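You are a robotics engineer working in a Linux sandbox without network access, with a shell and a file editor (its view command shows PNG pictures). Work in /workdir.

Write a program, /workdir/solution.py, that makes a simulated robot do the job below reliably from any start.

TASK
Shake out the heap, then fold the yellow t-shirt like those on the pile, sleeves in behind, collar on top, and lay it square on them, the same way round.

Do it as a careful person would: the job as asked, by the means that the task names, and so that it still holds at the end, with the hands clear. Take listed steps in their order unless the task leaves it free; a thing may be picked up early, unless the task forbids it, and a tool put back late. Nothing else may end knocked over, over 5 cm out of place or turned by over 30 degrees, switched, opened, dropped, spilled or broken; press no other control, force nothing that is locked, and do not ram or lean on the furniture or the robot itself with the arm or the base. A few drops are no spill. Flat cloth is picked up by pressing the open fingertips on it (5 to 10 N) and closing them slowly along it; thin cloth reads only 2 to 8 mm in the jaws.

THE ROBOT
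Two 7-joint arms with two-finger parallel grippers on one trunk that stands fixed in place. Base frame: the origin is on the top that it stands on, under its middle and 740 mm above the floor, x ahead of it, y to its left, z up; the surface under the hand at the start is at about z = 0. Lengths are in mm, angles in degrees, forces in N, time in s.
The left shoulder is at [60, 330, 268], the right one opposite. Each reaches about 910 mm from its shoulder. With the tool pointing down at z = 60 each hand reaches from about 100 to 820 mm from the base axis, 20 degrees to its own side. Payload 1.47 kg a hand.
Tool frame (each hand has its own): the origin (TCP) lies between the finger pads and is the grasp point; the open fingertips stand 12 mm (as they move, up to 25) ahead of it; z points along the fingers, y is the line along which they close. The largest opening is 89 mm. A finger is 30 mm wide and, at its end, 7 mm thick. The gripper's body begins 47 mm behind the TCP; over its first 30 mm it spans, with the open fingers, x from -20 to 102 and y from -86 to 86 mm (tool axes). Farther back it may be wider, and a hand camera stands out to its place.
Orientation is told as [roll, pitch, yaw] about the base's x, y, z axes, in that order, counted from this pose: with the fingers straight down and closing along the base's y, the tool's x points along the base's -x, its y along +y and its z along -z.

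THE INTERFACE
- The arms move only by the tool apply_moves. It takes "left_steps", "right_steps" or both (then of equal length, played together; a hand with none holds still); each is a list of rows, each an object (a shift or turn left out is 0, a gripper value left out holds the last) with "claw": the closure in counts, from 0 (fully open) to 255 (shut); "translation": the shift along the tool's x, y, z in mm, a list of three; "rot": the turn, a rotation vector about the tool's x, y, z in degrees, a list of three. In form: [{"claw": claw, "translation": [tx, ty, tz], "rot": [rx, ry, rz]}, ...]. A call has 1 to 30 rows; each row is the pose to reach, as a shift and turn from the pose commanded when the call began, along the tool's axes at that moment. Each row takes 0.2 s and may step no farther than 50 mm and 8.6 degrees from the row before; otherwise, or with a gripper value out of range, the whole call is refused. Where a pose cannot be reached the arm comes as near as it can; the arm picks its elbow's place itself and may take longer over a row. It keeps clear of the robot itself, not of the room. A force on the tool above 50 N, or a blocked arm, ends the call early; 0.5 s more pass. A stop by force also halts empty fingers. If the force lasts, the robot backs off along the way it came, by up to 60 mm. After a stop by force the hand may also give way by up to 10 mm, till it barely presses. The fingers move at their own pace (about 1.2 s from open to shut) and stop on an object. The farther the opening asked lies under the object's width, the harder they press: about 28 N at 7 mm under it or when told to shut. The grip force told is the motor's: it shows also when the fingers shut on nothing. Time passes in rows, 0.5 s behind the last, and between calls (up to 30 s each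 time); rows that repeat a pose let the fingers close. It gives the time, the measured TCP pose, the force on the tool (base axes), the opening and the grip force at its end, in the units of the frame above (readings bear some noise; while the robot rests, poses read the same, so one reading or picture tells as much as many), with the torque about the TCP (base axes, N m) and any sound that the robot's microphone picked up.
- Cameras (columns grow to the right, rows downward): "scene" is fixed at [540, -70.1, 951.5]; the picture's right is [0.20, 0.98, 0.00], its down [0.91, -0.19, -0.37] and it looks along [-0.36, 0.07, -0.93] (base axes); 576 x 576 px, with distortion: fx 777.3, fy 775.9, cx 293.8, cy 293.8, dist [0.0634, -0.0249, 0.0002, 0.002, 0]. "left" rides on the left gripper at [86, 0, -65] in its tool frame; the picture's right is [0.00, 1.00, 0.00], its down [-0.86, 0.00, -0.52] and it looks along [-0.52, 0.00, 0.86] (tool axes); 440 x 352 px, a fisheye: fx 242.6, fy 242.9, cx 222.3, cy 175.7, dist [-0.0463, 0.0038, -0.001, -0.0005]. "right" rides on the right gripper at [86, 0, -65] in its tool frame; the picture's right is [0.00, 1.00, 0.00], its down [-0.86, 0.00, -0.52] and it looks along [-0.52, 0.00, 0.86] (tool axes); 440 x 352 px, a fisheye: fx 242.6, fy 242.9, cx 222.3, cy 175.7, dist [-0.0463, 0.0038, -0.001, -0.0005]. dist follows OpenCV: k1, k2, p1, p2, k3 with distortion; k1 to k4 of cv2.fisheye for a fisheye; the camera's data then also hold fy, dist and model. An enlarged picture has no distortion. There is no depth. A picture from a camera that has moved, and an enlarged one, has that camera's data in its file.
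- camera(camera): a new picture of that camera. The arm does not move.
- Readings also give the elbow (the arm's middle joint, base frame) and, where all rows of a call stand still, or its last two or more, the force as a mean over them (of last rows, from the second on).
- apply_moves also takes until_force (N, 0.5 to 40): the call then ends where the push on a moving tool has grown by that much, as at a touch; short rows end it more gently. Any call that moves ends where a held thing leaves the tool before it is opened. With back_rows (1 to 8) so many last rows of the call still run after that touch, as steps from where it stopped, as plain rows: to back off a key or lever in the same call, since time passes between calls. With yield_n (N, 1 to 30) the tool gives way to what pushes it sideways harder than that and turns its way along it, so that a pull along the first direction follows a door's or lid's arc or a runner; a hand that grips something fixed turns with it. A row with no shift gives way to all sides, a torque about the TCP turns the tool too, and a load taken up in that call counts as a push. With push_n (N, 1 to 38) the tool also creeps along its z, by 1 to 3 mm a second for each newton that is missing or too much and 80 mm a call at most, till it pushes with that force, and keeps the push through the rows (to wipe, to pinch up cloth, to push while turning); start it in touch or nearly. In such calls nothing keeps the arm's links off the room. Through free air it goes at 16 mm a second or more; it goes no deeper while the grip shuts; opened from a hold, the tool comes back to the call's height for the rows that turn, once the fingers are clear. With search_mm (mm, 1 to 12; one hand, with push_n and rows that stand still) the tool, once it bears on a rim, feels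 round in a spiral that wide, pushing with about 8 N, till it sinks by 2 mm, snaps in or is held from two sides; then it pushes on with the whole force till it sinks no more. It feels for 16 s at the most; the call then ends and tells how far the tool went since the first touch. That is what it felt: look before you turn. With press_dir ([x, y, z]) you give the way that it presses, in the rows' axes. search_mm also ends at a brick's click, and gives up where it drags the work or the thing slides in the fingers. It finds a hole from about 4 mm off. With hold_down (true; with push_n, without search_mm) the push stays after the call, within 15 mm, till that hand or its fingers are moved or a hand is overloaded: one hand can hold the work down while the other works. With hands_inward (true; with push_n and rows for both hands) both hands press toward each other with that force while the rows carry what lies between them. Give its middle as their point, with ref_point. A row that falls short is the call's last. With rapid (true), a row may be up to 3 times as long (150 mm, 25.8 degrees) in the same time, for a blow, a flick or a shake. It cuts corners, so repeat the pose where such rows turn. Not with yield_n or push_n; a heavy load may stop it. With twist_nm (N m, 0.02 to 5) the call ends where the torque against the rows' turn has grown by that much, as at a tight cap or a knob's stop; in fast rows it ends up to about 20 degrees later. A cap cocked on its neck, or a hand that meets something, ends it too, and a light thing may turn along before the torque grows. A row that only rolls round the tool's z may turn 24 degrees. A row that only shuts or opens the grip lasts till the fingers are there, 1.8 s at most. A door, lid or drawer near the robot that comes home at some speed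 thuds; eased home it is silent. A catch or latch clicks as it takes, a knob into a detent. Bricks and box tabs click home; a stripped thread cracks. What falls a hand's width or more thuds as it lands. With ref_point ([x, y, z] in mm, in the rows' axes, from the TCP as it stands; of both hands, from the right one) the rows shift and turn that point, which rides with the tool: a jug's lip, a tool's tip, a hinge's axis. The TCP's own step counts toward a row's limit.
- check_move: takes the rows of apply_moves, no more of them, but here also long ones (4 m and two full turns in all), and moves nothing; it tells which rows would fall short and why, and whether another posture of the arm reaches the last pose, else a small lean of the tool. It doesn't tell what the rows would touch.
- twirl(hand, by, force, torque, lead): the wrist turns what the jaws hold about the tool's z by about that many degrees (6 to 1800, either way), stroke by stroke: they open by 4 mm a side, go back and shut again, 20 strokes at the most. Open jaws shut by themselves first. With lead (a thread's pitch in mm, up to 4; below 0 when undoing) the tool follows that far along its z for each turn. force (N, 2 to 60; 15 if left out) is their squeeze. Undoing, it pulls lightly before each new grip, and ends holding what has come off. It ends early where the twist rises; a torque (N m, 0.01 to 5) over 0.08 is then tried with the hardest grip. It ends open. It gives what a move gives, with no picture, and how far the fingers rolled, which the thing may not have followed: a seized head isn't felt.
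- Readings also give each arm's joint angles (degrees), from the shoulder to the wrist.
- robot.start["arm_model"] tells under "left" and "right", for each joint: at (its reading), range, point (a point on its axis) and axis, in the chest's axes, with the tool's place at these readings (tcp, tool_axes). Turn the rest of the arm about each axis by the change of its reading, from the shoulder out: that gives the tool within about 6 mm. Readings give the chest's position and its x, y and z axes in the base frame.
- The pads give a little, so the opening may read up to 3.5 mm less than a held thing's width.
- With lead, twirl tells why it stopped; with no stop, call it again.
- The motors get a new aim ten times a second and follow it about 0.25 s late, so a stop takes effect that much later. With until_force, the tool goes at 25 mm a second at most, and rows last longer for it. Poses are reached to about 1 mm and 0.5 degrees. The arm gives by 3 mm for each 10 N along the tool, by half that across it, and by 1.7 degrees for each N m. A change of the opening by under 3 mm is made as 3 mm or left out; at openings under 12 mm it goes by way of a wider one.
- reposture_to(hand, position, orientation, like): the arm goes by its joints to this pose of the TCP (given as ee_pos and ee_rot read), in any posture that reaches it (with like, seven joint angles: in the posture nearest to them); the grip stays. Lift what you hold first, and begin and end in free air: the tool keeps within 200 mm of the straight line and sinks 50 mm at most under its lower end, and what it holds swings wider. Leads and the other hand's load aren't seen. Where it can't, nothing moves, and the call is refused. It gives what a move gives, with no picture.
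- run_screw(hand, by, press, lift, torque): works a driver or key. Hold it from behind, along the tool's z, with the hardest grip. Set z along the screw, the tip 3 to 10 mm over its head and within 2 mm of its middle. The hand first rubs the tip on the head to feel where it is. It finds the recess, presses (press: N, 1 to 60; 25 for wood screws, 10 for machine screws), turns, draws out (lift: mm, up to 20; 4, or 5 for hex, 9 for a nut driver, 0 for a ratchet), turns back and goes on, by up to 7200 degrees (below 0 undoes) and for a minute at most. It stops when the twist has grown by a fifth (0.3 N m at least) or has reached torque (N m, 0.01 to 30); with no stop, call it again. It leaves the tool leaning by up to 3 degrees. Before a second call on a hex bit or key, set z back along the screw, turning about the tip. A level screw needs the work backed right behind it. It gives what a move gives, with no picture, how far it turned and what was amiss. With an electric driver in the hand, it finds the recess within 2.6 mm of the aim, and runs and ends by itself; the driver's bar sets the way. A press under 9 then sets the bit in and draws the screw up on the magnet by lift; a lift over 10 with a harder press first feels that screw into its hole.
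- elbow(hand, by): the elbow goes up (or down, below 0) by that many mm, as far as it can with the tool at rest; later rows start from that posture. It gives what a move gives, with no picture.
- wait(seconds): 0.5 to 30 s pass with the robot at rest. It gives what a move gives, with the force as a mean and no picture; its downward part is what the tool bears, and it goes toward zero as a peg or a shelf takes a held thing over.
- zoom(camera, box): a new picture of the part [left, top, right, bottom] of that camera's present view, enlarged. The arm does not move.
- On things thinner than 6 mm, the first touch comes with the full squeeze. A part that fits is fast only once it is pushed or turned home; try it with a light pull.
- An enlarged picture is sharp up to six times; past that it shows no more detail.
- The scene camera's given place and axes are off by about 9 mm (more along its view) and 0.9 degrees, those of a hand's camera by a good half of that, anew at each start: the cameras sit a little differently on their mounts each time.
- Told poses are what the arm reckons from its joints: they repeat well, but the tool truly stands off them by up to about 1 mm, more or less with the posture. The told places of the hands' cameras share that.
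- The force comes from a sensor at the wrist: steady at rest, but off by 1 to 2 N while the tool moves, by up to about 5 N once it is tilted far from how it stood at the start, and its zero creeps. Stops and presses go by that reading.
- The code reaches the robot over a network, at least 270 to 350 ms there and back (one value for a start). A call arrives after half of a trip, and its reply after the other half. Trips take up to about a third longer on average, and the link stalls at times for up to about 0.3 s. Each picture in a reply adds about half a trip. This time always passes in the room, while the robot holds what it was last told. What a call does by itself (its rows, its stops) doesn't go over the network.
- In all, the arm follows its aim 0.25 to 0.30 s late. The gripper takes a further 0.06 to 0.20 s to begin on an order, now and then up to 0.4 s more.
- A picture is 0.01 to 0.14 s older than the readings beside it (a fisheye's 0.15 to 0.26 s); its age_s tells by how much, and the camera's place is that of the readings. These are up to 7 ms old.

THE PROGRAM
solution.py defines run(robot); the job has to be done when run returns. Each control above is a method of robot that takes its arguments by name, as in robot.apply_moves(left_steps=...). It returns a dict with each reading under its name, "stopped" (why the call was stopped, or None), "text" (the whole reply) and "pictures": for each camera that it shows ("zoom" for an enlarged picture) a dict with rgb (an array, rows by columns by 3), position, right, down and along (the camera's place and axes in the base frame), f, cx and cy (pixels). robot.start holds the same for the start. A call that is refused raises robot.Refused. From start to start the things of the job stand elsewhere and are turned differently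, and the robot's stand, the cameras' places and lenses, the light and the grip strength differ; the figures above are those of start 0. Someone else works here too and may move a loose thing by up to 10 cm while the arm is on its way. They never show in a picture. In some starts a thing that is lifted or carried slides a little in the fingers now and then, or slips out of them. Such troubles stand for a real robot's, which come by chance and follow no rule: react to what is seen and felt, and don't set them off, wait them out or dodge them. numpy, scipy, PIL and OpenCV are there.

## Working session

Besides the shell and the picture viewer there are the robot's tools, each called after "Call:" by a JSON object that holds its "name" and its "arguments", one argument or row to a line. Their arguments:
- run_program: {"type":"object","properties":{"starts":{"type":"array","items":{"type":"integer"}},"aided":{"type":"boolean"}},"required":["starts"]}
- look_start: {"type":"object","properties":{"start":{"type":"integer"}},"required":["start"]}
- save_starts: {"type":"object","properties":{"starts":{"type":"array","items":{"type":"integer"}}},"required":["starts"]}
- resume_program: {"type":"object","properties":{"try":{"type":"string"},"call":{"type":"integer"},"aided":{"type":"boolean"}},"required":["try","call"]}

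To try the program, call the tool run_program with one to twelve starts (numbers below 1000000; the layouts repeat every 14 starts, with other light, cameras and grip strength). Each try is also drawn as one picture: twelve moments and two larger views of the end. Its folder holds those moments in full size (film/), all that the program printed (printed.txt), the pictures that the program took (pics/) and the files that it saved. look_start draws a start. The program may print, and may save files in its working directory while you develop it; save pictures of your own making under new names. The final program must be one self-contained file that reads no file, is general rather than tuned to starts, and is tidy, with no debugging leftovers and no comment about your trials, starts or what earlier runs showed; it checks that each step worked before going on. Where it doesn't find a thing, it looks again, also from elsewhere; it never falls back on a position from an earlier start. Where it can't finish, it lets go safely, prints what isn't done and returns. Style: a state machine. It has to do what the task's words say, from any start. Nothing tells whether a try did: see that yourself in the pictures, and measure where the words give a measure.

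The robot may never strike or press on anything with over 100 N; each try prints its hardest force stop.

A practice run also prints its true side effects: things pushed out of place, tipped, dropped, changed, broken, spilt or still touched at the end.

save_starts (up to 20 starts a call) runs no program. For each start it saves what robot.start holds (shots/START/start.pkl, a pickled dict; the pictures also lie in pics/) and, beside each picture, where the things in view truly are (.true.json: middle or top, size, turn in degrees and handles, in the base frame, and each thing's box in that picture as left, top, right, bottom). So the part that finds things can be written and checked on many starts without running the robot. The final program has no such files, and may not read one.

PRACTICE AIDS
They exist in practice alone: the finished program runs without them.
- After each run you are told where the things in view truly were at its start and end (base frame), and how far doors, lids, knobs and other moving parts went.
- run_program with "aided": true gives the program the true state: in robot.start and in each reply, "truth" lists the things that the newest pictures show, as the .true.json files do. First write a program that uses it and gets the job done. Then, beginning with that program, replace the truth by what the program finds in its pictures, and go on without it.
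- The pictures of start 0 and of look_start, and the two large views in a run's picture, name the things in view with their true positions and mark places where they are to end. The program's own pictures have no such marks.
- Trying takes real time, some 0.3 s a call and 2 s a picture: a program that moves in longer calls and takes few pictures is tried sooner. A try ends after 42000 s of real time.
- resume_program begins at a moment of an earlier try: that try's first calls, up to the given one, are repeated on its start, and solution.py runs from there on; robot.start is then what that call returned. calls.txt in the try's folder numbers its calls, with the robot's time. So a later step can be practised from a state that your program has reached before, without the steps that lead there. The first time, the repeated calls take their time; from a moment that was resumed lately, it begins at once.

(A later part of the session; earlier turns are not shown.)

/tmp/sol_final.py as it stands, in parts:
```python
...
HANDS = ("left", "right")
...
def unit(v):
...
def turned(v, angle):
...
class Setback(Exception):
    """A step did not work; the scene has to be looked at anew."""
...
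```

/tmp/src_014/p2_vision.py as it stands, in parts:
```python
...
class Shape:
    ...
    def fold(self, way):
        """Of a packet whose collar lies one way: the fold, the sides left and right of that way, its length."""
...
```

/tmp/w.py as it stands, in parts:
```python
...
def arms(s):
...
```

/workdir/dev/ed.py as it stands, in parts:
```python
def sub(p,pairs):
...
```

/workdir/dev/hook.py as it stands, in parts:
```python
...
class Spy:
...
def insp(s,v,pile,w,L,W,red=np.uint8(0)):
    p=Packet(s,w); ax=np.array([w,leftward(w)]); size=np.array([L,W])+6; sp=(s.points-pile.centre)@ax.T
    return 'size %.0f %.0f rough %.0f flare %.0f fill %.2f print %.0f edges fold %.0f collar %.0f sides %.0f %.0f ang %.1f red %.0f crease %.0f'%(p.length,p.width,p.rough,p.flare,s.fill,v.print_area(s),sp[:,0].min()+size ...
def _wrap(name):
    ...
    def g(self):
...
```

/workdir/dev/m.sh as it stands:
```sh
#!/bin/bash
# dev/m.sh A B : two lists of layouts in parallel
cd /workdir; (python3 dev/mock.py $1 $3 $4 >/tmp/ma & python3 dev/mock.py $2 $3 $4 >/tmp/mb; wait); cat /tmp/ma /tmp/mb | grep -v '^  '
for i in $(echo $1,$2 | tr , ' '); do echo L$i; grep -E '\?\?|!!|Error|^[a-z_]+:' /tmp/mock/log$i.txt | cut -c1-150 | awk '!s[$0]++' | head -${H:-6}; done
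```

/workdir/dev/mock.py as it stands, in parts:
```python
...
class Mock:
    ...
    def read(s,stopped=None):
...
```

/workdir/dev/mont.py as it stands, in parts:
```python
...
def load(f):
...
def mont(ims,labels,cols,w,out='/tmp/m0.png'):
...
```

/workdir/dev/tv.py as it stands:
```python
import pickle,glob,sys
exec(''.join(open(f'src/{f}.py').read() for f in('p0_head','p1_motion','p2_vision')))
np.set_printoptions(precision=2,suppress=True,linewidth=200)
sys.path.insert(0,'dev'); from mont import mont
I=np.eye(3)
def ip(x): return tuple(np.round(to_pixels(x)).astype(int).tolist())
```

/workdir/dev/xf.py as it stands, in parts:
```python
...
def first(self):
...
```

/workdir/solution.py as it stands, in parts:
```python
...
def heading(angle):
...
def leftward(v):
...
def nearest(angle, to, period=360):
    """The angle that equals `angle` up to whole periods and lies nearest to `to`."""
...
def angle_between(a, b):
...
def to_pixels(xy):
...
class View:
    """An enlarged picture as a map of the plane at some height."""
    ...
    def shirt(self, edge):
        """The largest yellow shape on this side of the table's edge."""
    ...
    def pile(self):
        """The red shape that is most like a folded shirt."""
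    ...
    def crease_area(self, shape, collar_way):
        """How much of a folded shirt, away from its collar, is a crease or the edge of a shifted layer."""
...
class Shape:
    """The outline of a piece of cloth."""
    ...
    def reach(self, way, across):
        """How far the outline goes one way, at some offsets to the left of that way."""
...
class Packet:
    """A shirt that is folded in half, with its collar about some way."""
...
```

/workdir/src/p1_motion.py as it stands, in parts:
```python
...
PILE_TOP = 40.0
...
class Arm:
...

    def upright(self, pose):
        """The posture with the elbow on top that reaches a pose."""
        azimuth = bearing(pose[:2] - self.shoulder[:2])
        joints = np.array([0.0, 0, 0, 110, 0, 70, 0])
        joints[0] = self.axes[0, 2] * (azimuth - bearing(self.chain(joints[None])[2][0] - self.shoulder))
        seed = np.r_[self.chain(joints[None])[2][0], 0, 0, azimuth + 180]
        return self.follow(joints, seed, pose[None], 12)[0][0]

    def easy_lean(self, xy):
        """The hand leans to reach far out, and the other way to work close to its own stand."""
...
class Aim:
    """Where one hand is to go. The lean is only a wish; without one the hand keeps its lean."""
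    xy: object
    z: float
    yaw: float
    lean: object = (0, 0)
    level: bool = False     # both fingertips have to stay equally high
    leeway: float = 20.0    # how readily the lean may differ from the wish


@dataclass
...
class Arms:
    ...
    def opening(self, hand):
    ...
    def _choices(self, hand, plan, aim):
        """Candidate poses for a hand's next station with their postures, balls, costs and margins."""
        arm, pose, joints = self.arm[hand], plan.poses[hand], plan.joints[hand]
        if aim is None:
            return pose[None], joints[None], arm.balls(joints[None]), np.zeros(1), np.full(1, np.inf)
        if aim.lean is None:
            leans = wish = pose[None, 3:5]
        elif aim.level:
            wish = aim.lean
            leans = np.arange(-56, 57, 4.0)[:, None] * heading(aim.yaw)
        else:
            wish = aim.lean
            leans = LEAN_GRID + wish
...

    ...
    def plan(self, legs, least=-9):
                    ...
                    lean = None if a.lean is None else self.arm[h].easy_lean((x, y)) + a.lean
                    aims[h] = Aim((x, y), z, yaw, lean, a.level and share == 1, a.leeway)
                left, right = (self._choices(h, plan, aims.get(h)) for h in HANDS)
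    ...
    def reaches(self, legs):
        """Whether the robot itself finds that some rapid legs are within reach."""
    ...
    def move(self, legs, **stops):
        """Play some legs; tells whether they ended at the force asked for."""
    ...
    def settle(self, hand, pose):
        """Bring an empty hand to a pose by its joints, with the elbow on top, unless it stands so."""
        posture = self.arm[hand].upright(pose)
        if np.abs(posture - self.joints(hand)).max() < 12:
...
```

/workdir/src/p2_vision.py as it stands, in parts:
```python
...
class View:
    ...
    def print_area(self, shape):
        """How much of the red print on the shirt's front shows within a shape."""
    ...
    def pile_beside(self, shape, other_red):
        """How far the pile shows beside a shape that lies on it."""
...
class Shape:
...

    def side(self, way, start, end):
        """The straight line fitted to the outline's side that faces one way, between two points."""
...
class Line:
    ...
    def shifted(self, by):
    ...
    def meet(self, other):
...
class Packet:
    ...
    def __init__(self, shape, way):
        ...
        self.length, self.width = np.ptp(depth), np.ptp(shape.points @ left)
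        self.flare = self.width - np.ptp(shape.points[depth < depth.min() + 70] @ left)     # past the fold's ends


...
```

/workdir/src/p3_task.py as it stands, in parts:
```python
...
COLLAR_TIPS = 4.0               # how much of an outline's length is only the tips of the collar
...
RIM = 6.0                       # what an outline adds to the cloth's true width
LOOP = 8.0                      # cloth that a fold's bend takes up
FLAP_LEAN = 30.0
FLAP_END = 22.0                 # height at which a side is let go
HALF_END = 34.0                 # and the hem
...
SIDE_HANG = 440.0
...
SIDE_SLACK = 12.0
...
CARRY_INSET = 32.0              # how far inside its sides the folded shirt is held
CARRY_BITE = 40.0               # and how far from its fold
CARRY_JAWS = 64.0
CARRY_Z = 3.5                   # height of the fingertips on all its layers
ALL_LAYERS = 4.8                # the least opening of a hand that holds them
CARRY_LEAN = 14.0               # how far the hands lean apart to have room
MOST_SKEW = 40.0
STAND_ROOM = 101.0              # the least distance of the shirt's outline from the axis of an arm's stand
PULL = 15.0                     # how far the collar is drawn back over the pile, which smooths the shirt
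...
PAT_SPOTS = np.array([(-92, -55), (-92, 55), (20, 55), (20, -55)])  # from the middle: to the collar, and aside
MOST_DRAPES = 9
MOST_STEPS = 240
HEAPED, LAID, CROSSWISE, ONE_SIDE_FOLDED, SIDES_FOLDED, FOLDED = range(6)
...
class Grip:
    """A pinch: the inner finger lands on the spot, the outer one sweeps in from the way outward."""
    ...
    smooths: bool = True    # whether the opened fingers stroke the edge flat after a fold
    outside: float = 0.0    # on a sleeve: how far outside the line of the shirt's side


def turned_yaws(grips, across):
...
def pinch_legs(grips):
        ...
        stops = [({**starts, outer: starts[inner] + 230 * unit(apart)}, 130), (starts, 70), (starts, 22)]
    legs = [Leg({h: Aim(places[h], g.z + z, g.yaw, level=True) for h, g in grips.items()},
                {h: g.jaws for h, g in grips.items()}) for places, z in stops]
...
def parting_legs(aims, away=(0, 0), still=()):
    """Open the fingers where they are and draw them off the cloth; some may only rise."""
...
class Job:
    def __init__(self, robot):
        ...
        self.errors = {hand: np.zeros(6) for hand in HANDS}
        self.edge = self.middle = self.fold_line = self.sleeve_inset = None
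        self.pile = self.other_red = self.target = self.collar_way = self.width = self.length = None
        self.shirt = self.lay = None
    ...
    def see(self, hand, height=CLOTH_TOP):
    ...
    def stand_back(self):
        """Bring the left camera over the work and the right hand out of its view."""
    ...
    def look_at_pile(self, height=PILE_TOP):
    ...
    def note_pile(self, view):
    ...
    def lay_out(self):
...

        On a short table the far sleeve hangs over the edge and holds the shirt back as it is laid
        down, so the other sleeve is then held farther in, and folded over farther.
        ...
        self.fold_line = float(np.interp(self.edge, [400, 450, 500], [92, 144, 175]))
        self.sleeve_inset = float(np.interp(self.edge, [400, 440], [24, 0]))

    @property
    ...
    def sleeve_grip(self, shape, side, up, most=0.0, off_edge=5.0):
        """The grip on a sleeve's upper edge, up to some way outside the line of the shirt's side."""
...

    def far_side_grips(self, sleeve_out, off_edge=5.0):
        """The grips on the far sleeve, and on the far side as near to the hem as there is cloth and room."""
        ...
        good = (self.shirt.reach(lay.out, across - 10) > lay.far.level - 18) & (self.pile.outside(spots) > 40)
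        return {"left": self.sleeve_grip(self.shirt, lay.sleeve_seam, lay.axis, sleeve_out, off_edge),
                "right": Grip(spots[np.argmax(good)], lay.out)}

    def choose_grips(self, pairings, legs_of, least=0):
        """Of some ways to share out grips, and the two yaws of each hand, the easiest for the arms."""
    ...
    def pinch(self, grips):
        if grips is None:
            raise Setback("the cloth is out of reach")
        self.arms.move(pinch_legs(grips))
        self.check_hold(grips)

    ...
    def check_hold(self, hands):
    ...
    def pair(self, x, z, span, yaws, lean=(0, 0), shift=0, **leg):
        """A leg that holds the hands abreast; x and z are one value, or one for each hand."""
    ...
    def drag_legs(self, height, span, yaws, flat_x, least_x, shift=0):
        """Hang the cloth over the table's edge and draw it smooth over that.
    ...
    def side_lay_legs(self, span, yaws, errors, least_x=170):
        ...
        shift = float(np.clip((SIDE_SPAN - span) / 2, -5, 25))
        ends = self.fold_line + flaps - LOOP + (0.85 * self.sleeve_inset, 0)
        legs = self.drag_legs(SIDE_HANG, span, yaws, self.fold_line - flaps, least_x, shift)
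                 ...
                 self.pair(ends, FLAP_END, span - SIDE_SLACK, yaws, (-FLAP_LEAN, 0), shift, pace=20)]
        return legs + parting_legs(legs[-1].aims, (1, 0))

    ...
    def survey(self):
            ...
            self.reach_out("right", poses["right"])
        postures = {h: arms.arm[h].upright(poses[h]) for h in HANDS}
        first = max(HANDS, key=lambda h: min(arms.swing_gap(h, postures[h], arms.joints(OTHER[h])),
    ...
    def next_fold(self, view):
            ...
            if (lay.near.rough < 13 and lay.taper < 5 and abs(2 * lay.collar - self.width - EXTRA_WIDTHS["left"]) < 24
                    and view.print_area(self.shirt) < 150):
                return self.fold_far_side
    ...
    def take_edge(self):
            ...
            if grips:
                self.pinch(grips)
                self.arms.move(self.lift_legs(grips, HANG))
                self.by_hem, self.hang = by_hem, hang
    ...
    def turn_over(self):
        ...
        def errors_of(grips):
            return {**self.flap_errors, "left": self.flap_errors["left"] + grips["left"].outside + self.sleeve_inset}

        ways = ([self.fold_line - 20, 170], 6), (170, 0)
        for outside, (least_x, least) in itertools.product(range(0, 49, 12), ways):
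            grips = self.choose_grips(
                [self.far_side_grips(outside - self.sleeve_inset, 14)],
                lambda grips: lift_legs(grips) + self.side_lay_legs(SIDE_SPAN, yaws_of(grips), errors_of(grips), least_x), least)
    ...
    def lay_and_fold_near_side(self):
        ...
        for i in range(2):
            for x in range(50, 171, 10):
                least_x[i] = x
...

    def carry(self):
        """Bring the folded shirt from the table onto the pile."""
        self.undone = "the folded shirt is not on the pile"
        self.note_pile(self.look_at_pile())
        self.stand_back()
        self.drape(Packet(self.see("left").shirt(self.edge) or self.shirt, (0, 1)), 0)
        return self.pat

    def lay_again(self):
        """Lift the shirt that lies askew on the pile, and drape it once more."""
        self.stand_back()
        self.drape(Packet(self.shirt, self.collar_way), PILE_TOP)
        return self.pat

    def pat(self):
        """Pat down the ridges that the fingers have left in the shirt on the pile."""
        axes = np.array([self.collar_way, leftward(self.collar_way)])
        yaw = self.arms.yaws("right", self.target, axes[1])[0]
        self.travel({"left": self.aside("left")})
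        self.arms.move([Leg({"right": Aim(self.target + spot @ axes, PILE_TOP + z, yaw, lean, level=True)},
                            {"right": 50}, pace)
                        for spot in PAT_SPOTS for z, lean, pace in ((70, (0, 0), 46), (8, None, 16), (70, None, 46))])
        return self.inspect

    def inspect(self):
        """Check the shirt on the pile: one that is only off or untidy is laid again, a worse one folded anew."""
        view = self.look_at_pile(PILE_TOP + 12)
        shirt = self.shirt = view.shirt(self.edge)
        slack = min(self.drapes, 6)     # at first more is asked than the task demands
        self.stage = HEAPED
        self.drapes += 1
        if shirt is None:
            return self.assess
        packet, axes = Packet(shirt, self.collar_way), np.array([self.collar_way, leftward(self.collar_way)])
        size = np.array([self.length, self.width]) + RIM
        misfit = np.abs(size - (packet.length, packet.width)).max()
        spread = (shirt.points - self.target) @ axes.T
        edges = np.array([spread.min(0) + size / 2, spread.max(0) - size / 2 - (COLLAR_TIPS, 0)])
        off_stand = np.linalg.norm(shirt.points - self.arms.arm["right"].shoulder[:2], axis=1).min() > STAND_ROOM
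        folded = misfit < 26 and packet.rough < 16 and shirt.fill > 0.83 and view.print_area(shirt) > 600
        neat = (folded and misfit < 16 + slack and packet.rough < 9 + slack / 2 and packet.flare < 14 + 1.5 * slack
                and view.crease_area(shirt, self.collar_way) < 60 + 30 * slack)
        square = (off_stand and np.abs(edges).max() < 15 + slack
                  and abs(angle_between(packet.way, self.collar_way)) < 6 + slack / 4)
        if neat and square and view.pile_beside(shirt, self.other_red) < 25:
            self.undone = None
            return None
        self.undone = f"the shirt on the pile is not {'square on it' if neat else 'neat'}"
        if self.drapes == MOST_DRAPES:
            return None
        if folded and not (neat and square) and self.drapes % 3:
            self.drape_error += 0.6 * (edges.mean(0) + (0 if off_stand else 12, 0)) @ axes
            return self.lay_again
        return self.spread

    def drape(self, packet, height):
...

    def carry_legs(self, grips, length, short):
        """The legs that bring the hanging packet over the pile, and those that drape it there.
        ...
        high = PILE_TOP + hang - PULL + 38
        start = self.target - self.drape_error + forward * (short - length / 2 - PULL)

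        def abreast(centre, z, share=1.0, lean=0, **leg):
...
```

```bash
cd /workdir && cat > dev/res2.py <<'E'
"python3 dev/res2.py RUNDIRS : first drapes: stand distance, juts"
import sys,glob,cv2,pickle,numpy as np,re; sys.path.insert(0,'/workdir/dev'); from mont import mont
exec(open('/workdir/solution.py').read())
ims=[];n=[]
for r in sys.argv[1:]:
  fs=sorted(glob.glob(f'{r}/v*.pkl'))
  for f0,f in zip(fs,fs[1:]):
    if 'inspect' not in f or 'carry' not in f0: continue
    d=pickle.load(open(f,'rb')); T=d['truth'].get('yellow t-shirt'); m=d['mem']; v=View(d['pic'],d['frame'],52); s=v.shirt(d["edge"]); pile=Shape(m['pile'][:,None]); P=d['truth'].get('folded red t-shirt')
    if s is None or not P: continue
    sh=(d['frame']@(np.array(m['start']['arm_model']['right']['point'][0])+m['start']['chest position']))[:2]
    w=m['collar_way']; p=Packet(s,w); ax=np.array([w,leftward(w)]); size=np.array([m['length'],m['width']])+6; sp=(s.points-pile.centre-2*w)@ax.T
    e=np.array([sp.min(0)+size/2,sp.max(0)-size/2])
    c=np.array(P['centre'][:2]); w2=heading(P['yaw']); A=np.array([w2,leftward(w2)]); C=(np.array(T['corners'])[:,:2]-c)@A.T; lo,hi=C.min(0)+[107,122],C.max(0)-[107,122]
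    j=[]
    for out in (leftward(p.way),-leftward(p.way),-p.way,p.way):
        a=s.points@leftward(out); rr=s.reach(out,np.arange(a.min()+5,a.max()-5,2)); j.append(rr.max()-np.percentile(rr,60))
    S=int(r.split('start')[-1])
    print(r[5:8],S,'L%-2d'%(S%14),'stand pile %3.0f shirt %3.0f rel %s| size %3.0f %3.0f true %s yaw %4.1f ang %4.1f| fold %3.0f/%3.0f collar %3.0f/%3.0f sides %3.0f/%3.0f %3.0f/%3.0f | jut %2.0f %2.0f %2.0f %2.0f flare %2.0f rough %2.0f fill %.2f crease %3.0f top %2.0f'%(np.linalg.norm(pile.points-sh,axis=1).min(),np.linalg.norm(s.points-sh,axis=1).min(),np.int_((sh-pile.centre)@ax.T),p.length,p.width,np.int_(T['size'][:2]),nearest(T.get('yaw',0)-P['yaw'],0,90),angle_between(w,p.way),e[0,0],lo[1],e[1,0],hi[1],e[0,1],-hi[0],e[1,1],-lo[0],*j,p.flare,p.rough,s.fill,v.crease_area(s,w),T['top_z']))
    x,y=np.round(to_pixels(pile.centre)).astype(int); ims.append(v.rgb[y-105:y+105,x-100:x+100]); n.append(r[-12:])
print(T)
k=min(len(ims),8); mont([cv2.resize(i,None,fx=2,fy=2,interpolation=cv2.INTER_CUBIC) for i in ims],n,k,min(400,1600//k))
E
python3 dev/res2.py runs/035_* runs/036_* runs/043_* | sort -k3,3V | cut -c1-700
```

```text
Traceback (most recent call last):
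  File "/workdir/dev/res2.py", line 19, in <module>
    print(r[5:8],S,'L%-2d'%(S%14),'stand pile %3.0f shirt %3.0f rel %s| size %3.0f %3.0f true %s yaw %4.1f ang %4.1f| fold %3.0f/%3.0f collar %3.0f/%3.0f sides %3.0f/%3.0f %3.0f/%3.0f | jut %2.0f %2.0f %2.0f %2.0f flare %2.0f rough %2.0f fill %.2f crease %3.0f top %2.0f'%(np.linalg.norm(pile.points-sh,axis=1).min(),np.linalg.norm(s.points-sh,axis=1).min(),np.int_((sh-pile.centre)@ax.T),p.length,p.width,np.int_(T['size'][:2]),nearest(T.get('yaw',0)-P['yaw'],0,90),angle_between(w,p.way),e[0,0],lo[1],e[1,0],hi[1],e[0,1],-hi[0],e[1,1],-lo[0],*j,p.flare,p.rough,s.fill,v.crease_area(s,w),T['top_z']))
                                                                                                                                                                                                                                                                                                                                                                                                                              ~^^^^^^^^
KeyError: 'size'
```

```bash
cd /workdir && sed -i "s/np.int_(T\['size'\]\[:2\])/np.int_(sorted(np.linalg.norm(np.diff(np.array(T['corners'])[:3,:2],axis=0),axis=1))[::-1])/" dev/res2.py && python3 dev/res2.py runs/035_* runs/036_* runs/043_* | sort -k3,3V | cut -c1-700
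```

```text
036 266 L0  stand pile 289 shirt 274 rel [ 315 -279]| size 247 235 true [218 209] yaw 40.0 ang -0.1| fold   4/  9 collar   1/-25 sides  -1/ -3  14/  2 | jut 12  2  2 10 flare 15 rough  7 fill 0.88 crease   0 top 77
036 280 L0  stand pile 290 shirt 282 rel [ 315 -282]| size 252 222 true [225 202] yaw 40.0 ang  4.1| fold   2/  4 collar  -0/-11 sides   3/  3   9/  1 | jut  3  2  2 11 flare  1 rough  3 fill 0.91 crease  20 top 77
035 197 L1  stand pile 123 shirt 113 rel [ 204 -149]| size 243 213 true [219 194] yaw  3.0 ang  2.0| fold   3/  2 collar  -2/-10 sides   9/  7   5/ -0 | jut  2  3  3  8 flare  6 rough  4 fill 0.92 crease   0 top 73
036 225 L1  stand pile 122 shirt 117 rel [ 205 -147]| size 247 213 true [225 196] yaw  3.0 ang -1.0| fold  -5/ -5 collar -11/-24 sides   2/  0  -4/-10 | jut  2  2  2  9 flare  0 rough  3 fill 0.93 crease   0 top 73
035 198 L2  stand pile 127 shirt 105 rel [ 225 -104]| size 253 204 true [252 173] yaw  1.0 ang -1.2| fold   2/  4 collar   8/ 10 sides   8/  6  -6/ -9 | jut  2  5  2 12 flare  0 rough  5 fill 0.90 crease   0 top 76
036 226 L2  stand pile 124 shirt 113 rel [ 224 -103]| size 247 220 true [229 204] yaw  1.0 ang  0.9| fold   4/  3 collar   2/ -5 sides   6/  4   7/ -0 | jut  4  1  2  9 flare 11 rough  3 fill 0.91 crease   4 top 74
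035 199 L3  stand pile 116 shirt 110 rel [225  -2]| size 240 225 true [206 205] yaw  1.0 ang  0.0| fold   3/  2 collar  -6/-20 sides   0/  8   8/  4 | jut  3  4  3  8 flare 15 rough  5 fill 0.90 crease  29 top 77
043 283 L3  stand pile 117 shirt  96 rel [226  -2]| size 252 207 true [223 182] yaw  1.0 ang  2.9| fold   3/  4 collar   9/ -2 sides   5/  1  -3/-13 | jut  2  2  2 12 flare  0 rough  5 fill 0.90 crease 202 top 78
043 283 L3  stand pile 117 shirt 126 rel [225  -2]| size 243 206 true [222 185] yaw  1.0 ang  0.0| fold -12/-12 collar -18/-32 sides   8/  2  -5/-12 | jut  2  2  2  8 flare  0 rough  3 fill 0.92 crease   4 top 72
036 228 L4  stand pile 115 shirt 104 rel [227 -24]| size 257 215 true [231 144] yaw -6.0 ang -3.0| fold  -4/  4 collar  -1/ -3 sides  -4/  2  -6/ -6 | jut  2  6  2 17 flare  3 rough 11 fill 0.86 crease 112 top 78
035 201 L5  stand pile 123 shirt 111 rel [ 222 -109]| size 244 226 true [219 205] yaw -1.0 ang -0.9| fold   3/  5 collar   1/  1 sides   0/ -4   8/ -1 | jut  9  0  2  9 flare 14 rough  3 fill 0.90 crease   0 top 75
043 285 L5  stand pile 120 shirt 110 rel [ 218 -113]| size 247 218 true [228 194] yaw -1.0 ang  3.2| fold   2/ -1 collar  -1/ -8 sides   8/  2  12/  9 | jut  5  1  3  7 flare  7 rough  3 fill 0.91 crease   0 top 75
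036 230 L6  stand pile 113 shirt  96 rel [215 -91]| size 243 217 true [237 196] yaw  4.0 ang -0.8| fold   5/  3 collar  -0/  5 sides   2/  4  -0/-10 | jut  3  5  2  5 flare 10 rough  4 fill 0.91 crease   0 top 74
043 286 L6  stand pile 111 shirt  98 rel [213 -93]| size 246 230 true [224 212] yaw  4.0 ang  2.6| fold   6/  6 collar   0/ -9 sides  -3/ -5   8/  6 | jut  4  2  2  6 flare  7 rough  3 fill 0.91 crease   7 top 77
043 286 L6  stand pile 116 shirt 107 rel [219 -97]| size 255 216 true [227 206] yaw  3.0 ang  1.1| fold -11/ -5 collar  -8/-22 sides  -1/ -3  -6/ -6 | jut  1  4  5  8 flare  4 rough  3 fill 0.91 crease   0 top 74
035 203 L7  stand pile 154 shirt 158 rel [  81 -253]| size 247 203 true [222 181] yaw -8.0 ang  2.1| fold  -3/ -4 collar  -3/ -5 sides  11/ 13  -5/-12 | jut  2  2  3  6 flare  2 rough  4 fill 0.92 crease   0 top 74
035 217 L7  stand pile 152 shirt 142 rel [  81 -253]| size 247 219 true [225 203] yaw -8.0 ang -0.3| fold   4/ 10 collar   0/ -2 sides  -1/  0  -4/ -1 | jut  2  3  3  8 flare  6 rough  4 fill 0.91 crease   0 top 75
036 231 L7  stand pile 153 shirt 137 rel [  83 -253]| size 249 231 true [223 202] yaw -8.0 ang -6.7| fold   5/  8 collar   3/ 12 sides  -6/ -4   7/  6 | jut  9  2  2 12 flare 24 rough  6 fill 0.87 crease   0 top 76
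036 231 L7  stand pile 153 shirt 149 rel [  76 -254]| size 250 211 true [215 197] yaw -8.0 ang -2.5| fold   3/ 10 collar  -1/ -3 sides   2/  3  -6/ -3 | jut  1  7  2 12 flare 10 rough  4 fill 0.89 crease   0 top 77
043 287 L7  stand pile 153 shirt 144 rel [  80 -253]| size 253 225 true [220 210] yaw -8.0 ang  0.0| fold  -6/ -4 collar  -5/-18 sides  -0/ 10   3/  6 | jut  2  4  2 11 flare 13 rough  4 fill 0.89 crease   0 top 74
035 204 L8  stand pile 166 shirt 160 rel [ 139 -255]| size 244 210 true [216 204] yaw  1.0 ang  0.0| fold   3/  4 collar  -4/-13 sides   2/  8  -7/ -2 | jut  2  6  3  8 flare 12 rough  4 fill 0.91 crease  18 top 80
043 288 L8  stand pile 166 shirt 157 rel [ 147 -252]| size 238 225 true [233 201] yaw  1.0 ang  0.2| fold  11/ 18 collar   1/ 10 sides   1/ -3   5/ -6 | jut 11  3  2 11 flare 14 rough  6 fill 0.86 crease   0 top 79
036 233 L9  stand pile 120 shirt 107 rel [ 219 -110]| size 242 221 true [230 202] yaw -1.0 ang  2.4| fold   8/ 11 collar  -2/  1 sides  10/ 15  16/ 16 | jut  3  1  2  7 flare  8 rough  3 fill 0.92 crease   0 top 77
035 206 L10 stand pile 129 shirt 124 rel [239  -3]| size 246 213 true [230 206] yaw  1.0 ang  0.0| fold  -0/ -0 collar  -4/-14 sides   0/  2  -5/ -1 | jut  3  2  2  8 flare  1 rough  4 fill 0.92 crease   0 top 76
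043 290 L10 stand pile 129 shirt 121 rel [241  -4]| size 265 221 true [235 171] yaw  1.0 ang  1.6| fold  -1/  4 collar   8/ -1 sides  -2/ -6   1/ -5 | jut  3  3  2 16 flare  0 rough  3 fill 0.89 crease   0 top 74
036 235 L11 stand pile 170 shirt 162 rel [ 142 -257]| size 245 228 true [220 220] yaw -4.0 ang -3.7| fold  -2/ -1 collar   2/  2 sides  -4/ -7   4/ -1 | jut  6  5  2  6 flare 21 rough  3 fill 0.89 crease   2 top 75
036 235 L11 stand pile 171 shirt 162 rel [ 141 -257]| size 249 224 true [229 205] yaw -4.0 ang  0.7| fold  -1/  1 collar   1/ -3 sides   2/  1   6/ -8 | jut  9  4  2  7 flare 24 rough  5 fill 0.88 crease   7 top 77
043 291 L11 stand pile 169 shirt 169 rel [ 134 -261]| size 251 214 true [214 203] yaw -5.0 ang -1.5| fold  -5/ -2 collar  -5/-14 sides   8/ 11   1/  0 | jut  1  2  2 10 flare  5 rough  5 fill 0.90 crease   0 top 79
043 291 L11 stand pile 170 shirt 160 rel [ 143 -258]| size 243 224 true [221 216] yaw -4.0 ang  0.2| fold  10/ 15 collar   4/ -3 sides   3/  4   4/  6 | jut  2  6  3 10 flare 16 rough  4 fill 0.89 crease   0 top 78
036 236 L12 stand pile 151 shirt 143 rel [264  25]| size 248 231 true [230 205] yaw  8.0 ang  0.8| fold   8/ 15 collar   7/  1 sides   0/ -3  11/ -5 | jut  7  5  3  9 flare  3 rough 11 fill 0.88 crease   0 top 77
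036 236 L12 stand pile 151 shirt 149 rel [264  25]| size 248 234 true [226 211] yaw  8.0 ang  1.8| fold  -4/ -2 collar  -5/-20 sides  -7/ -2   7/ 11 | jut  7  8  5  7 flare 17 rough  6 fill 0.87 crease 151 top 76
043 292 L12 stand pile 151 shirt 151 rel [264  24]| size 245 213 true [226 188] yaw  8.0 ang -0.1| fold   5/  8 collar  -1/ -7 sides   2/  2  -6/-11 | jut  2  4  2 10 flare  5 rough  3 fill 0.90 crease  43 top 73
035 209 L13 stand pile 115 shirt  96 rel [ 208 -126]| size 250 232 true [223 210] yaw -7.0 ang  3.0| fold  -1/  2 collar   1/-29 sides  -3/ -3  10/ 12 | jut  5  5  3  7 flare 17 rough  3 fill 0.89 crease  70 top 75
043 293 L13 stand pile 114 shirt 105 rel [ 210 -125]| size 255 227 true [223 211] yaw -7.0 ang  7.3| fold  -8/ -6 collar  -2/-18 sides   7/  7  18/ 14 | jut  2  3  3  6 flare 11 rough  5 fill 0.90 crease   0 top 81
043 293 L13 stand pile 114 shirt 117 rel [ 209 -124]| size 249 230 true [220 201] yaw -7.0 ang  3.1| fold -10/-11 collar -13/-30 sides   1/ 10   7/  5 | jut  3  8  2  6 flare 19 rough  5 fill 0.89 crease   0 top 74
{'name': 'yellow t-shirt', 'centre': [304.0, -432.0, 54.0], 'corners': [[393.0, -316.0, 59.0], [175.0, -351.0, 51.0], [204.0, -550.0, 57.0], [421.0, -513.0, 60.0]], 'top_z': 74.0, 'own_corners': [[192.0, -495.0, 48.0], [187.0, -346.0, 50.0], [230.0, -382.0, 65.0], [308.0, -512.0, 50.0]], 'lies_open': 0.29, 'neck': [180.0, -462.0, 43.0]}
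```

```bash
cd /workdir && BOX=520,-150,330,-700 python3 dev/views.py 2 780 runs/043_start210/v{32,30}_*.pkl; cat dev/m2.sh; cat dev/mock.py | head -120
```

```text
#!/bin/bash
# dev/m2.sh A B [k=v ..]: like m.sh, with the clearances
cd /workdir; (python3 dev/mock.py $1 $3 $4 $5 >/tmp/ma & python3 dev/mock.py $2 $3 $4 $5 >/tmp/mb; wait); cat /tmp/ma /tmp/mb | sed "s/'//g" | cut -c1-420
for i in $(echo $1,$2 | tr , ' '); do echo L$i; grep -E '\?\?|!!|Error|^[a-z_]+:' /tmp/mock/log$i.txt | cut -c1-150 | awk '!s[$0]++' | head -${H:-6}; done
"kinematic mock with scripted cloth outlines, to catch bugs and check reach"
import pickle,sys,os,time
src=open(os.environ.get('SRC','/workdir/solution.py')).read(); exec(src)
LAY={0:(45,403,(143,-528),185,(265,-276)),1:(0,503,(256,-484),177,(369,-226)),3:(0,503,(281,-333),179,(359,-59)),4:(0,503,(285,-330),186,(360,-55)),6:(0,503,(264,-434),176,(313,-166)),7:(0,453,(172,-569),188,(311,-318)),8:(0,453,(198,-584),179,(269,-308)),10:(0,503,(296,-334),179,(344,-24)),11:(0,453,(216,-575),184,(303,-295)),12:(0,503,(320,-339),172,(386,-54))}
HALF=np.array([(0,177),(290,177),(295,215),(360,260),(438,138),(462,78),(478,58),(458,25),(458,0)],float); SHIRT=np.vstack([HALF,HALF[::-1]*[1,-1]])
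HEAP=np.array([(118,-62),(80,30),(10,95),(-22,104),(-60,50),(-80,20),(-119,0),(-100,-30),(-50,-70),(30,-95),(70,-80)],float)
class Mock:
    mock=True
    class Refused(Exception): pass
    def __init__(s,S,flip=False):
        s.start=pickle.load(open(f'/workdir/shots/{S}/start.pkl','rb')); s.L=LAY[S]; s.A=Arms(s); s.j={h:s.A.joints(h) for h in HANDS}; s.t=0; s.o={h:88. for h in HANDS}; s.done=[]; s.flip=flip
        s.B=Arms(s); w=heading(s.L[3]); s.B.set_room(s.L[0],s.L[1],Shape(np.round(to_pixels([np.array(s.L[2])+a*w+b*leftward(w) for a,b in((114,101),(114,-101),(-114,-101),(-114,101))])).astype(np.int32)[:,None])); s.low=(99,'');s.lean={}
    def read(s,stopped=None):
        r={'time_s':round(s.t,1),'stopped':stopped}
        for h in HANDS:
            _,_,tip,R=s.A.arm[h].chain(s.j[h][None]); r[h+'_ee_pos']=tip[0]-25*R[0][:,2]; r[h+'_ee_rot']=Rotation.from_matrix(R[0]@TOOL_DOWN).as_euler('xyz',degrees=True)
            r[h+'_joint angles']=s.j[h]; r[h+'_opening']=max(s.o[h],7.); r[h+'_contact_force']=[0,0,0]
        return r
    def watch(s):
        b={h:s.B.arm[h].balls(s.j[h][None]) for h in HANDS}; st=s.spy.state
        g=[gaps(b['left'],BALL_RADII,b['right'],BALL_RADII)[0,0]]+[s.B.room_gap(b[h])[0] for h in HANDS]
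        ln=[np.degrees(np.arccos(-s.A.arm[h].chain(s.j[h][None])[3][0][2,2].clip(-1,1))) for h in HANDS]
        if min(g)<2: print('   LOW',st,np.round(g),why(s.B,Plan({h:np.r_[s.B.arm[h].chain(s.j[h][None])[2][0],0,0,0] for h in HANDS},s.j)))
        e=s.lean.setdefault(st,[99,99,99,0,0]); s.lean[st]=[min(a,int(x)) for a,x in zip(e,g)]+[max(a,int(x)) for a,x in zip(e[3:],ln)]
    def apply_moves(s,rapid=False,until_force=None,**k):
        base={h:s.A.arm[h].chain(s.j[h][None])[2:] for h in HANDS}; n=len(next(iter(k.values()))); assert n<=30; prev={h:(np.zeros(3),np.zeros(3)) for h in HANDS}
        for i in range(n):
            for key,rows in k.items():
                h=key[:-6]; row=rows[i]; R0=base[h][1][0]; t=np.array(row['translation']); rv=np.array(row['rot'])
                da=np.degrees((Rotation.from_rotvec(prev[h][1],degrees=True).inv()*Rotation.from_rotvec(rv,degrees=True)).magnitude())
                if np.linalg.norm(t-prev[h][0])>50*(3 if rapid else 1) or da>8.6*(3 if rapid else 1): raise s.Refused(f'row too long {np.linalg.norm(t-prev[h][0])} {da}')
                prev[h]=(t,rv); R=R0@Rotation.from_rotvec(rv,degrees=True).as_matrix(); tip=base[h][0][0]-25*R0[:,2]+R0@t+25*R[:,2]
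                for it in range(4):
                    P,ax,p,Rc=s.A.arm[h].chain(s.j[h][None]); e=np.r_[(tip-p[0])/300,Rotation.from_matrix(R@Rc[0].T).as_rotvec()]
                    J=np.c_[np.cross(ax[0],p[0]-P[0])/300,ax[0]].T; s.j[h]=s.j[h]+np.degrees(np.linalg.pinv(J,1e-3)@e)*(.5 if it==0 else 1)
                    lim=np.array(s.start['arm_model'][h]['range']); s.j[h]=np.clip(s.j[h],lim[:,0],lim[:,1])
                if 'claw' in row: s.o[h]=88.8*(1-row['claw']/255)
            s.t+=.2; s.watch()
            if until_force and abs(np.diff([(s.B.arm[h].chain(s.j[h][None])[2])[0,1] for h in HANDS]))>{'spread':450,'take_edge':328}.get(s.prev,380): s.t+=.85; return s.read('touch')
        s.t+=.85; return s.read()
    def check_move(s,**k): return {'text':'every row is in reach','stopped':None}
    def reposture_to(s,hand,position,orientation,like):
        a=s.j[hand].copy()
        for f in np.linspace(0,1,10): s.j[hand]=a+f*(np.array(like)-a); s.watch()
        s.t+=3; return s.read()
    def zoom(s,camera,box):
        ang,E,pc,pw,hc=s.L; j=s.spy.job; st=s.spy.state; im=np.zeros((1400,1700,3),np.uint8); im[:]=(35,60,35)
        def poly(P,c): cv2.fillPoly(im,[np.round(np.c_[800-np.array(P)[:,1],900-np.array(P)[:,0]]).astype(np.int32)],c)
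        rect=lambda a,b,c,d:[(a,c),(b,c),(b,d),(a,d)]
        poly(rect(E-700,E,-900,800),(90,125,150)); poly(rect(E-480,E-30,pc[1]+415,pc[1]+990),(65,100,70))
        for k in range(9): poly(rect(E-455+50*k,E-453+50*k,pc[1]+440,pc[1]+965),(110,140,110)); poly(rect(E-455,E-55,pc[1]+440+50*k,pc[1]+442+50*k),(110,140,110))
        C=j.middle or 0; x0=(j.fold_line or 0)+float(os.environ.get('DX',-10)); Y=(170,125,35); last=[x for x in s.done if x not in('assess','survey','let_go')]
        if st!='assess' and st not in s.done[-1:]: pass
        prev=s.prev if st=='assess' else None
        if st=='spread': sg=1 if s.o['left']<20 else -1; poly([(E-170,C+240*sg),(E-110,C-100*sg),(E-190,C-220*sg),(E-240,C-100*sg)],Y)
        elif st=='take_sleeve': poly(np.clip(SHIRT,[200,-999],999)+[E-462-49+float(os.environ.get("SX",0)),C+np.clip(40-C,0,40)+float(os.environ.get("SY",0))],Y)
        elif prev=='shake_out': poly((np.array([(0,177),(0,-177),(-260,-177),(-300,-230),(-330,-170),(-330,170),(-300,230),(-260,177)])@Rotation.from_euler('z',12,degrees=True).as_matrix()[:2,:2])+[E-85,C],Y)
        elif prev=='lay_and_fold_near_side':
            poly(np.clip(SHIRT[:,::-1],[-105,-999],999)+[x0+105,C-200],Y)
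            if s.flip: poly(rect(x0+80,x0+125,C+80,C+125),(150,50,40)); s.flip=False
        elif prev=='fold_far_side': poly(np.clip(SHIRT[:,::-1],[-100,-999],[100,999])*np.c_[1+SHIRT[:,0]/5500,SHIRT[:,0]*0+1]+[x0+108,C-200],Y)
        elif prev=='fold_in_half': poly(rect(x0,x0+210,C+30,C+275),Y)
        elif st in('assess','survey'): poly(HEAP+hc,Y)
        _,_,tip,R=s.B.arm[camera].chain(s.j[camera][None]); R=R[0]; pos=tip[0]+R@[86,0,-90]; ax=np.array([R@[0,1,0],R@[-.856,0,-.517],R@[-.517,0,.856]])
        K=np.array([[197.5,0,225],[0,197.5,291],[0,0,1]]); Hm=lambda z:K@ax@np.c_[[0,-1,0],[-1,0,0],np.array([900,800,z])-pos]
        out=cv2.warpPerspective(im,Hm(0),(440,440)); im[:]=0; w=heading(pw); poly([np.array(pc)+a*w+b*leftward(w) for a,b in rect(-114,114,-101,101)],(130,50,40)); poly([np.array(pc)+a*w+b*leftward(w) for a,b in rect(60,64,-40,40)],(80,30,25))
        top=cv2.warpPerspective(im,Hm(40),(440,440)); out=np.where(top[...,:1]>60,top,out); F=s.B.frame; s.t+=.5
        return {**s.read(),'pictures':{'zoom':dict(rgb=out,position=F.T@pos,right=F.T@ax[0],down=F.T@ax[1],along=F.T@ax[2],f=197.5,cx=225,cy=291)}}
    prev=None
if __name__=='__main__':
    os.makedirs('/tmp/mock',exist_ok=True); os.chdir('/tmp/mock')
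    for kv in sys.argv[2:]: k,v=kv.split('='); globals()[k]=eval(v)
    for S in sys.argv[1].split(','):
        m=Mock(int(S.rstrip('f')),S.endswith('f')); t=time.time(); out=sys.stdout; sys.stdout=open(f'/tmp/mock/log{S}.txt','w')
        Spy.__setattr__=lambda s,k,v:(setattr(m,'prev',s.__dict__.get('state')) if k=='state' else None,object.__setattr__(s,k,v))[0]
        MOST_STEPS=int(os.environ.get('N',20)); run(m); sys.stdout.close(); sys.stdout=out; L=open(f'/tmp/mock/log{S}.txt').read().split('\n')
        print(S,f'cpu {time.time()-t:.0f} sim {m.t:.0f}',' '.join(l[3:12] for l in L if (l.startswith('==') or 'short' in l) and 'assess' not in l),'|',L[-2][:150]); print('    ',{k[:8]:v for k,v in m.lean.items()})
```

View /tmp/m0.png

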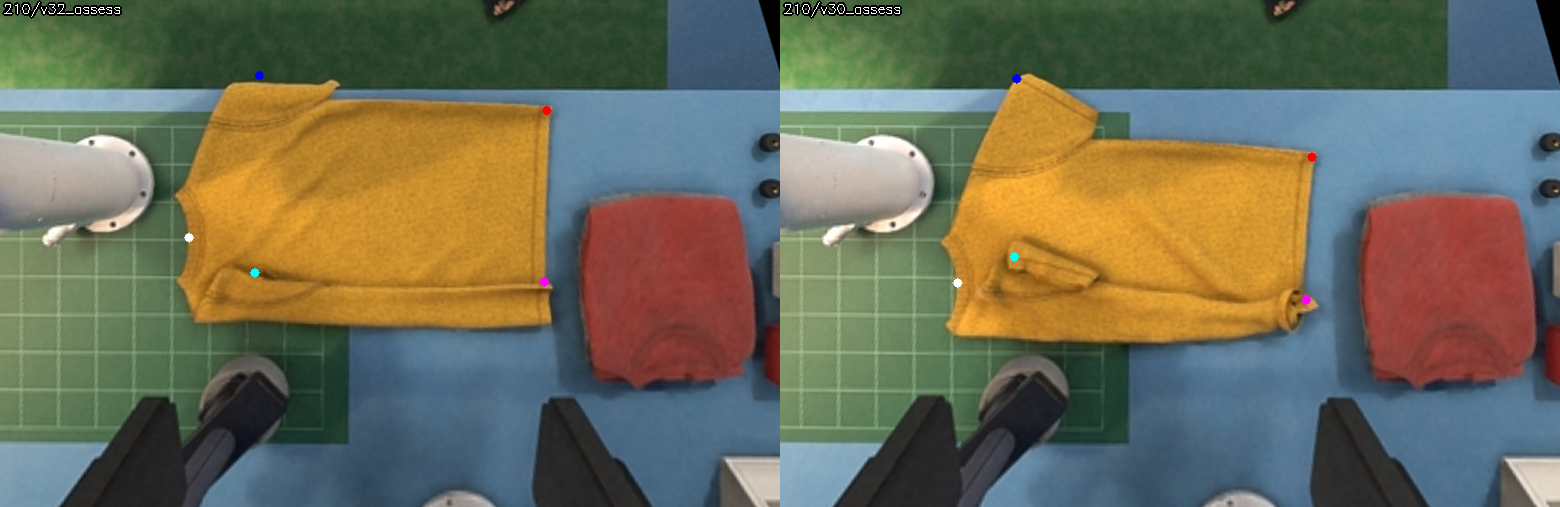

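```bash
cd /workdir && cp -r src dev/src_043 && cat dev/ed.py && cat > /tmp/e1.py <<'E'
exec(open('/workdir/dev/ed.py').read())
sub('p1_motion.py',[
('''    leeway: float = 20.0    # how readily the lean may differ from the wish
''','''    leeway: float = 20.0    # how readily the lean may differ from the wish
    upright: bool = False   # level fingers may not lean at all
'''),
('''            leans = np.arange(-56, 57, 4.0)[:, None] * heading(aim.yaw)
''','''            leans = np.outer([0] if aim.upright else np.arange(-56, 57, 4), heading(aim.yaw))
'''),
('''aims[h] = Aim((x, y), z, yaw, lean, a.level and share == 1, a.leeway)''',
 '''aims[h] = replace(a, xy=(x, y), z=z, yaw=yaw, lean=lean, level=a.level and share == 1)'''),
('def upright(self, pose):','def elbow_up(self, pose):'),
('self.arm[hand].upright(pose)','self.arm[hand].elbow_up(pose)'),
])
sub('p2_vision.py',[
('''        self.flare = self.width - np.ptp(shape.points[depth < depth.min() + 70] @ left)     # past the fold's ends
''','''        self.jut = max(shape.jut(out) for out in (left, -left, -self.way))
'''),
('''    def side(self, way, start, end):''','''    def jut(self, way):
        """How far anything sticks out from the side that faces one way."""
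        offsets = self.points @ leftward(way)
        depth = self.reach(way, np.arange(offsets.min() + 5, offsets.max() - 5, 2))
        return depth.max() - np.percentile(depth, 60)

    def side(self, way, start, end):'''),
])
sub('p3_task.py',[
('arms.arm[h].upright(poses[h])','arms.arm[h].elbow_up(poses[h])'),
('''FLAP_LEAN = 30.0
''','''CORNER_SLACK = 60.0             # cloth that a leaning pinch, with the fingertips' corners, leaves free
FLAP_LEAN = 30.0
'''),
('MOST_DRAPES = 9','MOST_DRAPES = 6'),
('''    outside: float = 0.0    # on a sleeve: how far outside the line of the shirt's side
''','''    outside: float = 0.0    # on a sleeve: how far outside the line of the shirt's side
    upright: bool = False   # whether the fingertips have to pinch with their whole width
'''),
('Aim(places[h], g.z + z, g.yaw, level=True)','Aim(places[h], g.z + z, g.yaw, level=True, upright=g.upright)'),
('self.fold_line = self.sleeve_inset = None','self.fold_line = self.slant = None'),
(('        On a short table the far sleeve hangs','        """\n        self.middle'),'''        Where the left arm stands beside that part, the shirt is laid with its hem nearer to the
        robot: that turns its far sleeve away from the arm's stand.
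        """
        self.middle'''),
('''        self.sleeve_inset = float(np.interp(self.edge, [400, 440], [24, 0]))
''','''        self.slant = float(np.interp(self.arms.arm["left"].shoulder[0], [120, 260], [0, 64]))
'''),
('def far_side_grips(self, sleeve_out, off_edge=5.0):','def far_side_grips(self, sleeve_out, off_edge=5.0, upright=True):'),
('''        return {"left": self.sleeve_grip(self.shirt, lay.sleeve_seam, lay.axis, sleeve_out, off_edge),
                "right": Grip(spots[np.argmax(good)], lay.out)}
''','''        sleeve = self.sleeve_grip(self.shirt, lay.sleeve_seam, lay.axis, sleeve_out, off_edge)
        return {"left": sleeve and replace(sleeve, upright=upright), "right": Grip(spots[np.argmax(good)], lay.out)}
'''),
(('        ends = self.fold_line + flaps - LOOP','        return legs + parting_legs(legs[-1].aims, (1, 0))'),
'''        line = self.fold_line - np.array([0, self.slant if self.smooth else self.slant / 2])
        legs = self.drag_legs(SIDE_HANG, span, yaws, line - flaps, least_x, shift)
        legs += [self.pair(line + 14, 55, span - SIDE_SLACK / 2, yaws, (-FLAP_LEAN / 2, 0), shift, pace=28),
                 self.pair(line + flaps - LOOP, FLAP_END, span - SIDE_SLACK, yaws, (-FLAP_LEAN, 0), shift, pace=20)]
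        return legs + parting_legs(legs[-1].aims, (1, 0))'''),
('''            return {**self.flap_errors, "left": self.flap_errors["left"] + grips["left"].outside + self.sleeve_inset}
''','''            sleeve = grips["left"]
            more = sleeve.outside + (0 if sleeve.upright else CORNER_SLACK)
            return {**self.flap_errors, "left": self.flap_errors["left"] + more}
'''),
('''        for outside, (least_x, least) in itertools.product(range(0, 49, 12), ways):''',
 '''        for upright, (least_x, least), outside in itertools.product((True, False), ways, range(0, 49, 12)):'''),
('self.far_side_grips(outside - self.sleeve_inset, 14)','self.far_side_grips(outside, 14, upright)'),
('for x in range(50, 171, 10):','for x in range(50 - 80 * i, 171, 10):'),
('''                    and view.print_area(self.shirt) < 150):''','''                    and lay.beyond > 30 and view.print_area(self.shirt) < 150):'''),
('''        self.pinch(grips)
        self.stage, self.tucks''','''        if grips is None:
            return self.turn_over
        self.pinch(grips)
        self.stage, self.tucks'''),
(('    def carry(self):','    def pat(self):'),'''    def carry(self):
        """Lift the folded shirt by the ends of its fold and drape it on the pile, collar first.

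        The left hand has to lean sideways to reach the pile. It takes its corner as much askew, so
        that the shirt hangs straight from it there.
        """
        self.undone = "the folded shirt is not on the pile"
        self.note_pile(self.look_at_pile())
        self.stand_back()
        packet = Packet(self.see("left").shirt(self.edge) or self.shirt, (0, 1))
        left, right = (Grip(packet.fold.shifted(-CARRY_BITE).meet(side.shifted(-CARRY_INSET)), packet.fold.normal,
                            CARRY_JAWS, CARRY_Z) for side in packet.sides)
        arm, inward, inward_there = self.arms.arm["left"], unit(right.spot - left.spot), leftward(self.collar_way)
        more_lean = (arm.easy_lean(self.target - inward_there * (self.width / 2 - CARRY_INSET)) @ inward_there
                     - max(arm.easy_lean(left.spot) @ inward, CARRY_LEAN))
        left.skew = np.clip(more_lean, 0, MOST_SKEW) * np.sign(angle_between(inward, left.out))
        left.out = turned(left.out, left.skew)
        for short in range(40, 160, 10):
            grips = self.choose_grips([{"left": left, "right": right}],
                                      lambda grips: sum(self.carry_legs(grips, packet.length, short), []), 2)
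            if grips:
                break
        self.pinch(grips)
        if min(self.arms.opening(hand) for hand in HANDS) < ALL_LAYERS:
            raise Setback("a hand has not caught all layers of the folded shirt")
        self.stage = HEAPED
        self.arms.move(self.carry_legs(grips, packet.length, short)[0])
        for short in range(short, 160, 10):
            _, swing, lay = self.carry_legs(grips, packet.length, short)
            if self.arms.reaches(swing):
                break
        self.check_hold(HANDS)
        self.arms.move(swing, rapid=True)
        self.arms.move(lay)
        return self.pat

    def pat(self):'''),
(('    def inspect(self):','    def carry_legs('),'''    def inspect(self):
        """Check the shirt on the pile: one that is untidy or not square on it is folded anew."""
        view = self.look_at_pile(PILE_TOP + 12)
        shirt = self.shirt = view.shirt(self.edge)
        slack = min(self.drapes, 3)     # at first more is asked than the task demands
        self.stage = HEAPED
        self.drapes += 1
        if shirt is None:
            return self.assess
        packet, axes = Packet(shirt, self.collar_way), np.array([self.collar_way, leftward(self.collar_way)])
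        size = np.array([self.length, self.width]) + RIM
        misfit = np.abs(size - (packet.length, packet.width)).max()
        spread = (shirt.points - self.target) @ axes.T
        edges = np.array([spread.min(0) + size / 2, spread.max(0) - size / 2 - (COLLAR_TIPS, 0)])
        neat = (misfit < 17 + slack and packet.rough < 9 + slack and packet.jut < 10.5 + slack and shirt.fill > 0.85
                and view.print_area(shirt) > 600 and view.crease_area(shirt, self.collar_way) < 60 + 30 * slack)
        square = (np.abs(edges).max() < 16 + slack and view.pile_beside(shirt, self.other_red) < 25
                  and abs(angle_between(packet.way, self.collar_way)) < 6 + slack / 2)
        if neat and square and self.stand_gap(shirt) > 0:
            self.undone = None
            return None
        self.undone = f"the shirt on the pile is not {'square on it' if neat else 'neat'}"
        if neat:
            self.drape_error += 0.4 * np.clip(edges.mean(0) + (12 * (self.stand_gap(shirt) <= 0), 0), -30, 30) @ axes
        return self.spread if self.drapes < MOST_DRAPES else None

    def stand_gap(self, shape):
        """How far a shape on the pile keeps from the right arm's stand."""
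        return np.linalg.norm(shape.points - self.arms.arm["right"].shoulder[:2], axis=1).min() - STAND_ROOM

    def carry_legs('''),
('''        start = self.target - self.drape_error + forward * (short - length / 2 - PULL)
''','''        off_stand = np.clip((24 - self.stand_gap(self.pile)) / 2, 0, 8)
        start = self.target - self.drape_error + forward * (short - length / 2 - PULL + off_stand)
'''),
])
E
python3 /tmp/e1.py && sed -i "s/flare %.0f/jut %.0f/; s/p\.flare/p.jut/" dev/hook.py && sed -i 's/p\.flare/p.jut/' dev/res2.py && grep -n "upright(" dev/*.py | cut -c1-80; grep -n "self.middle = " -A5 src/p3_task.py | sed -n 8,20p; grep -n "def pat\|def carry_legs\|def inspect\|def carry" src/p3_task.py
```

```text
def sub(p,pairs):
    p='/workdir/src/'+p if p[0]=='p' else p
    s=open(p).read()
    for a,b in pairs:
        if isinstance(a,tuple):
            i=s.index(a[0]); assert s.count(a[0])==1,(s.count(a[0]),a[0]); j=s.index(a[1],i) if a[1] else len(s); s=s[:i]+b+s[j:]
        else:
            assert s.count(a)==1,(s.count(a),a)
            s=s.replace(a,b)
    open(p,'w').write(s)
dev/e8.py:8:        ok=A.settle(h,np.array(p,float)); print('settle',h,ok,A.read
228:        self.middle = max(self.pile.points[:, 1].max() + 255,
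229-                          min(-25, 1.2 * (self.arms.arm["left"].shoulder[1] - 330)))
230-        self.fold_line = float(np.interp(self.edge, [400, 450, 500], [92, 144, 175]))
231-        self.slant = float(np.interp(self.arms.arm["left"].shoulder[0], [120, 260], [0, 64]))
232-
233-    @property
727:    def carry(self):
763:    def pat(self):    def pat(self):
773:    def inspect(self):
803:    def carry_legs(    def carry_legs(self, grips, length, short):
```

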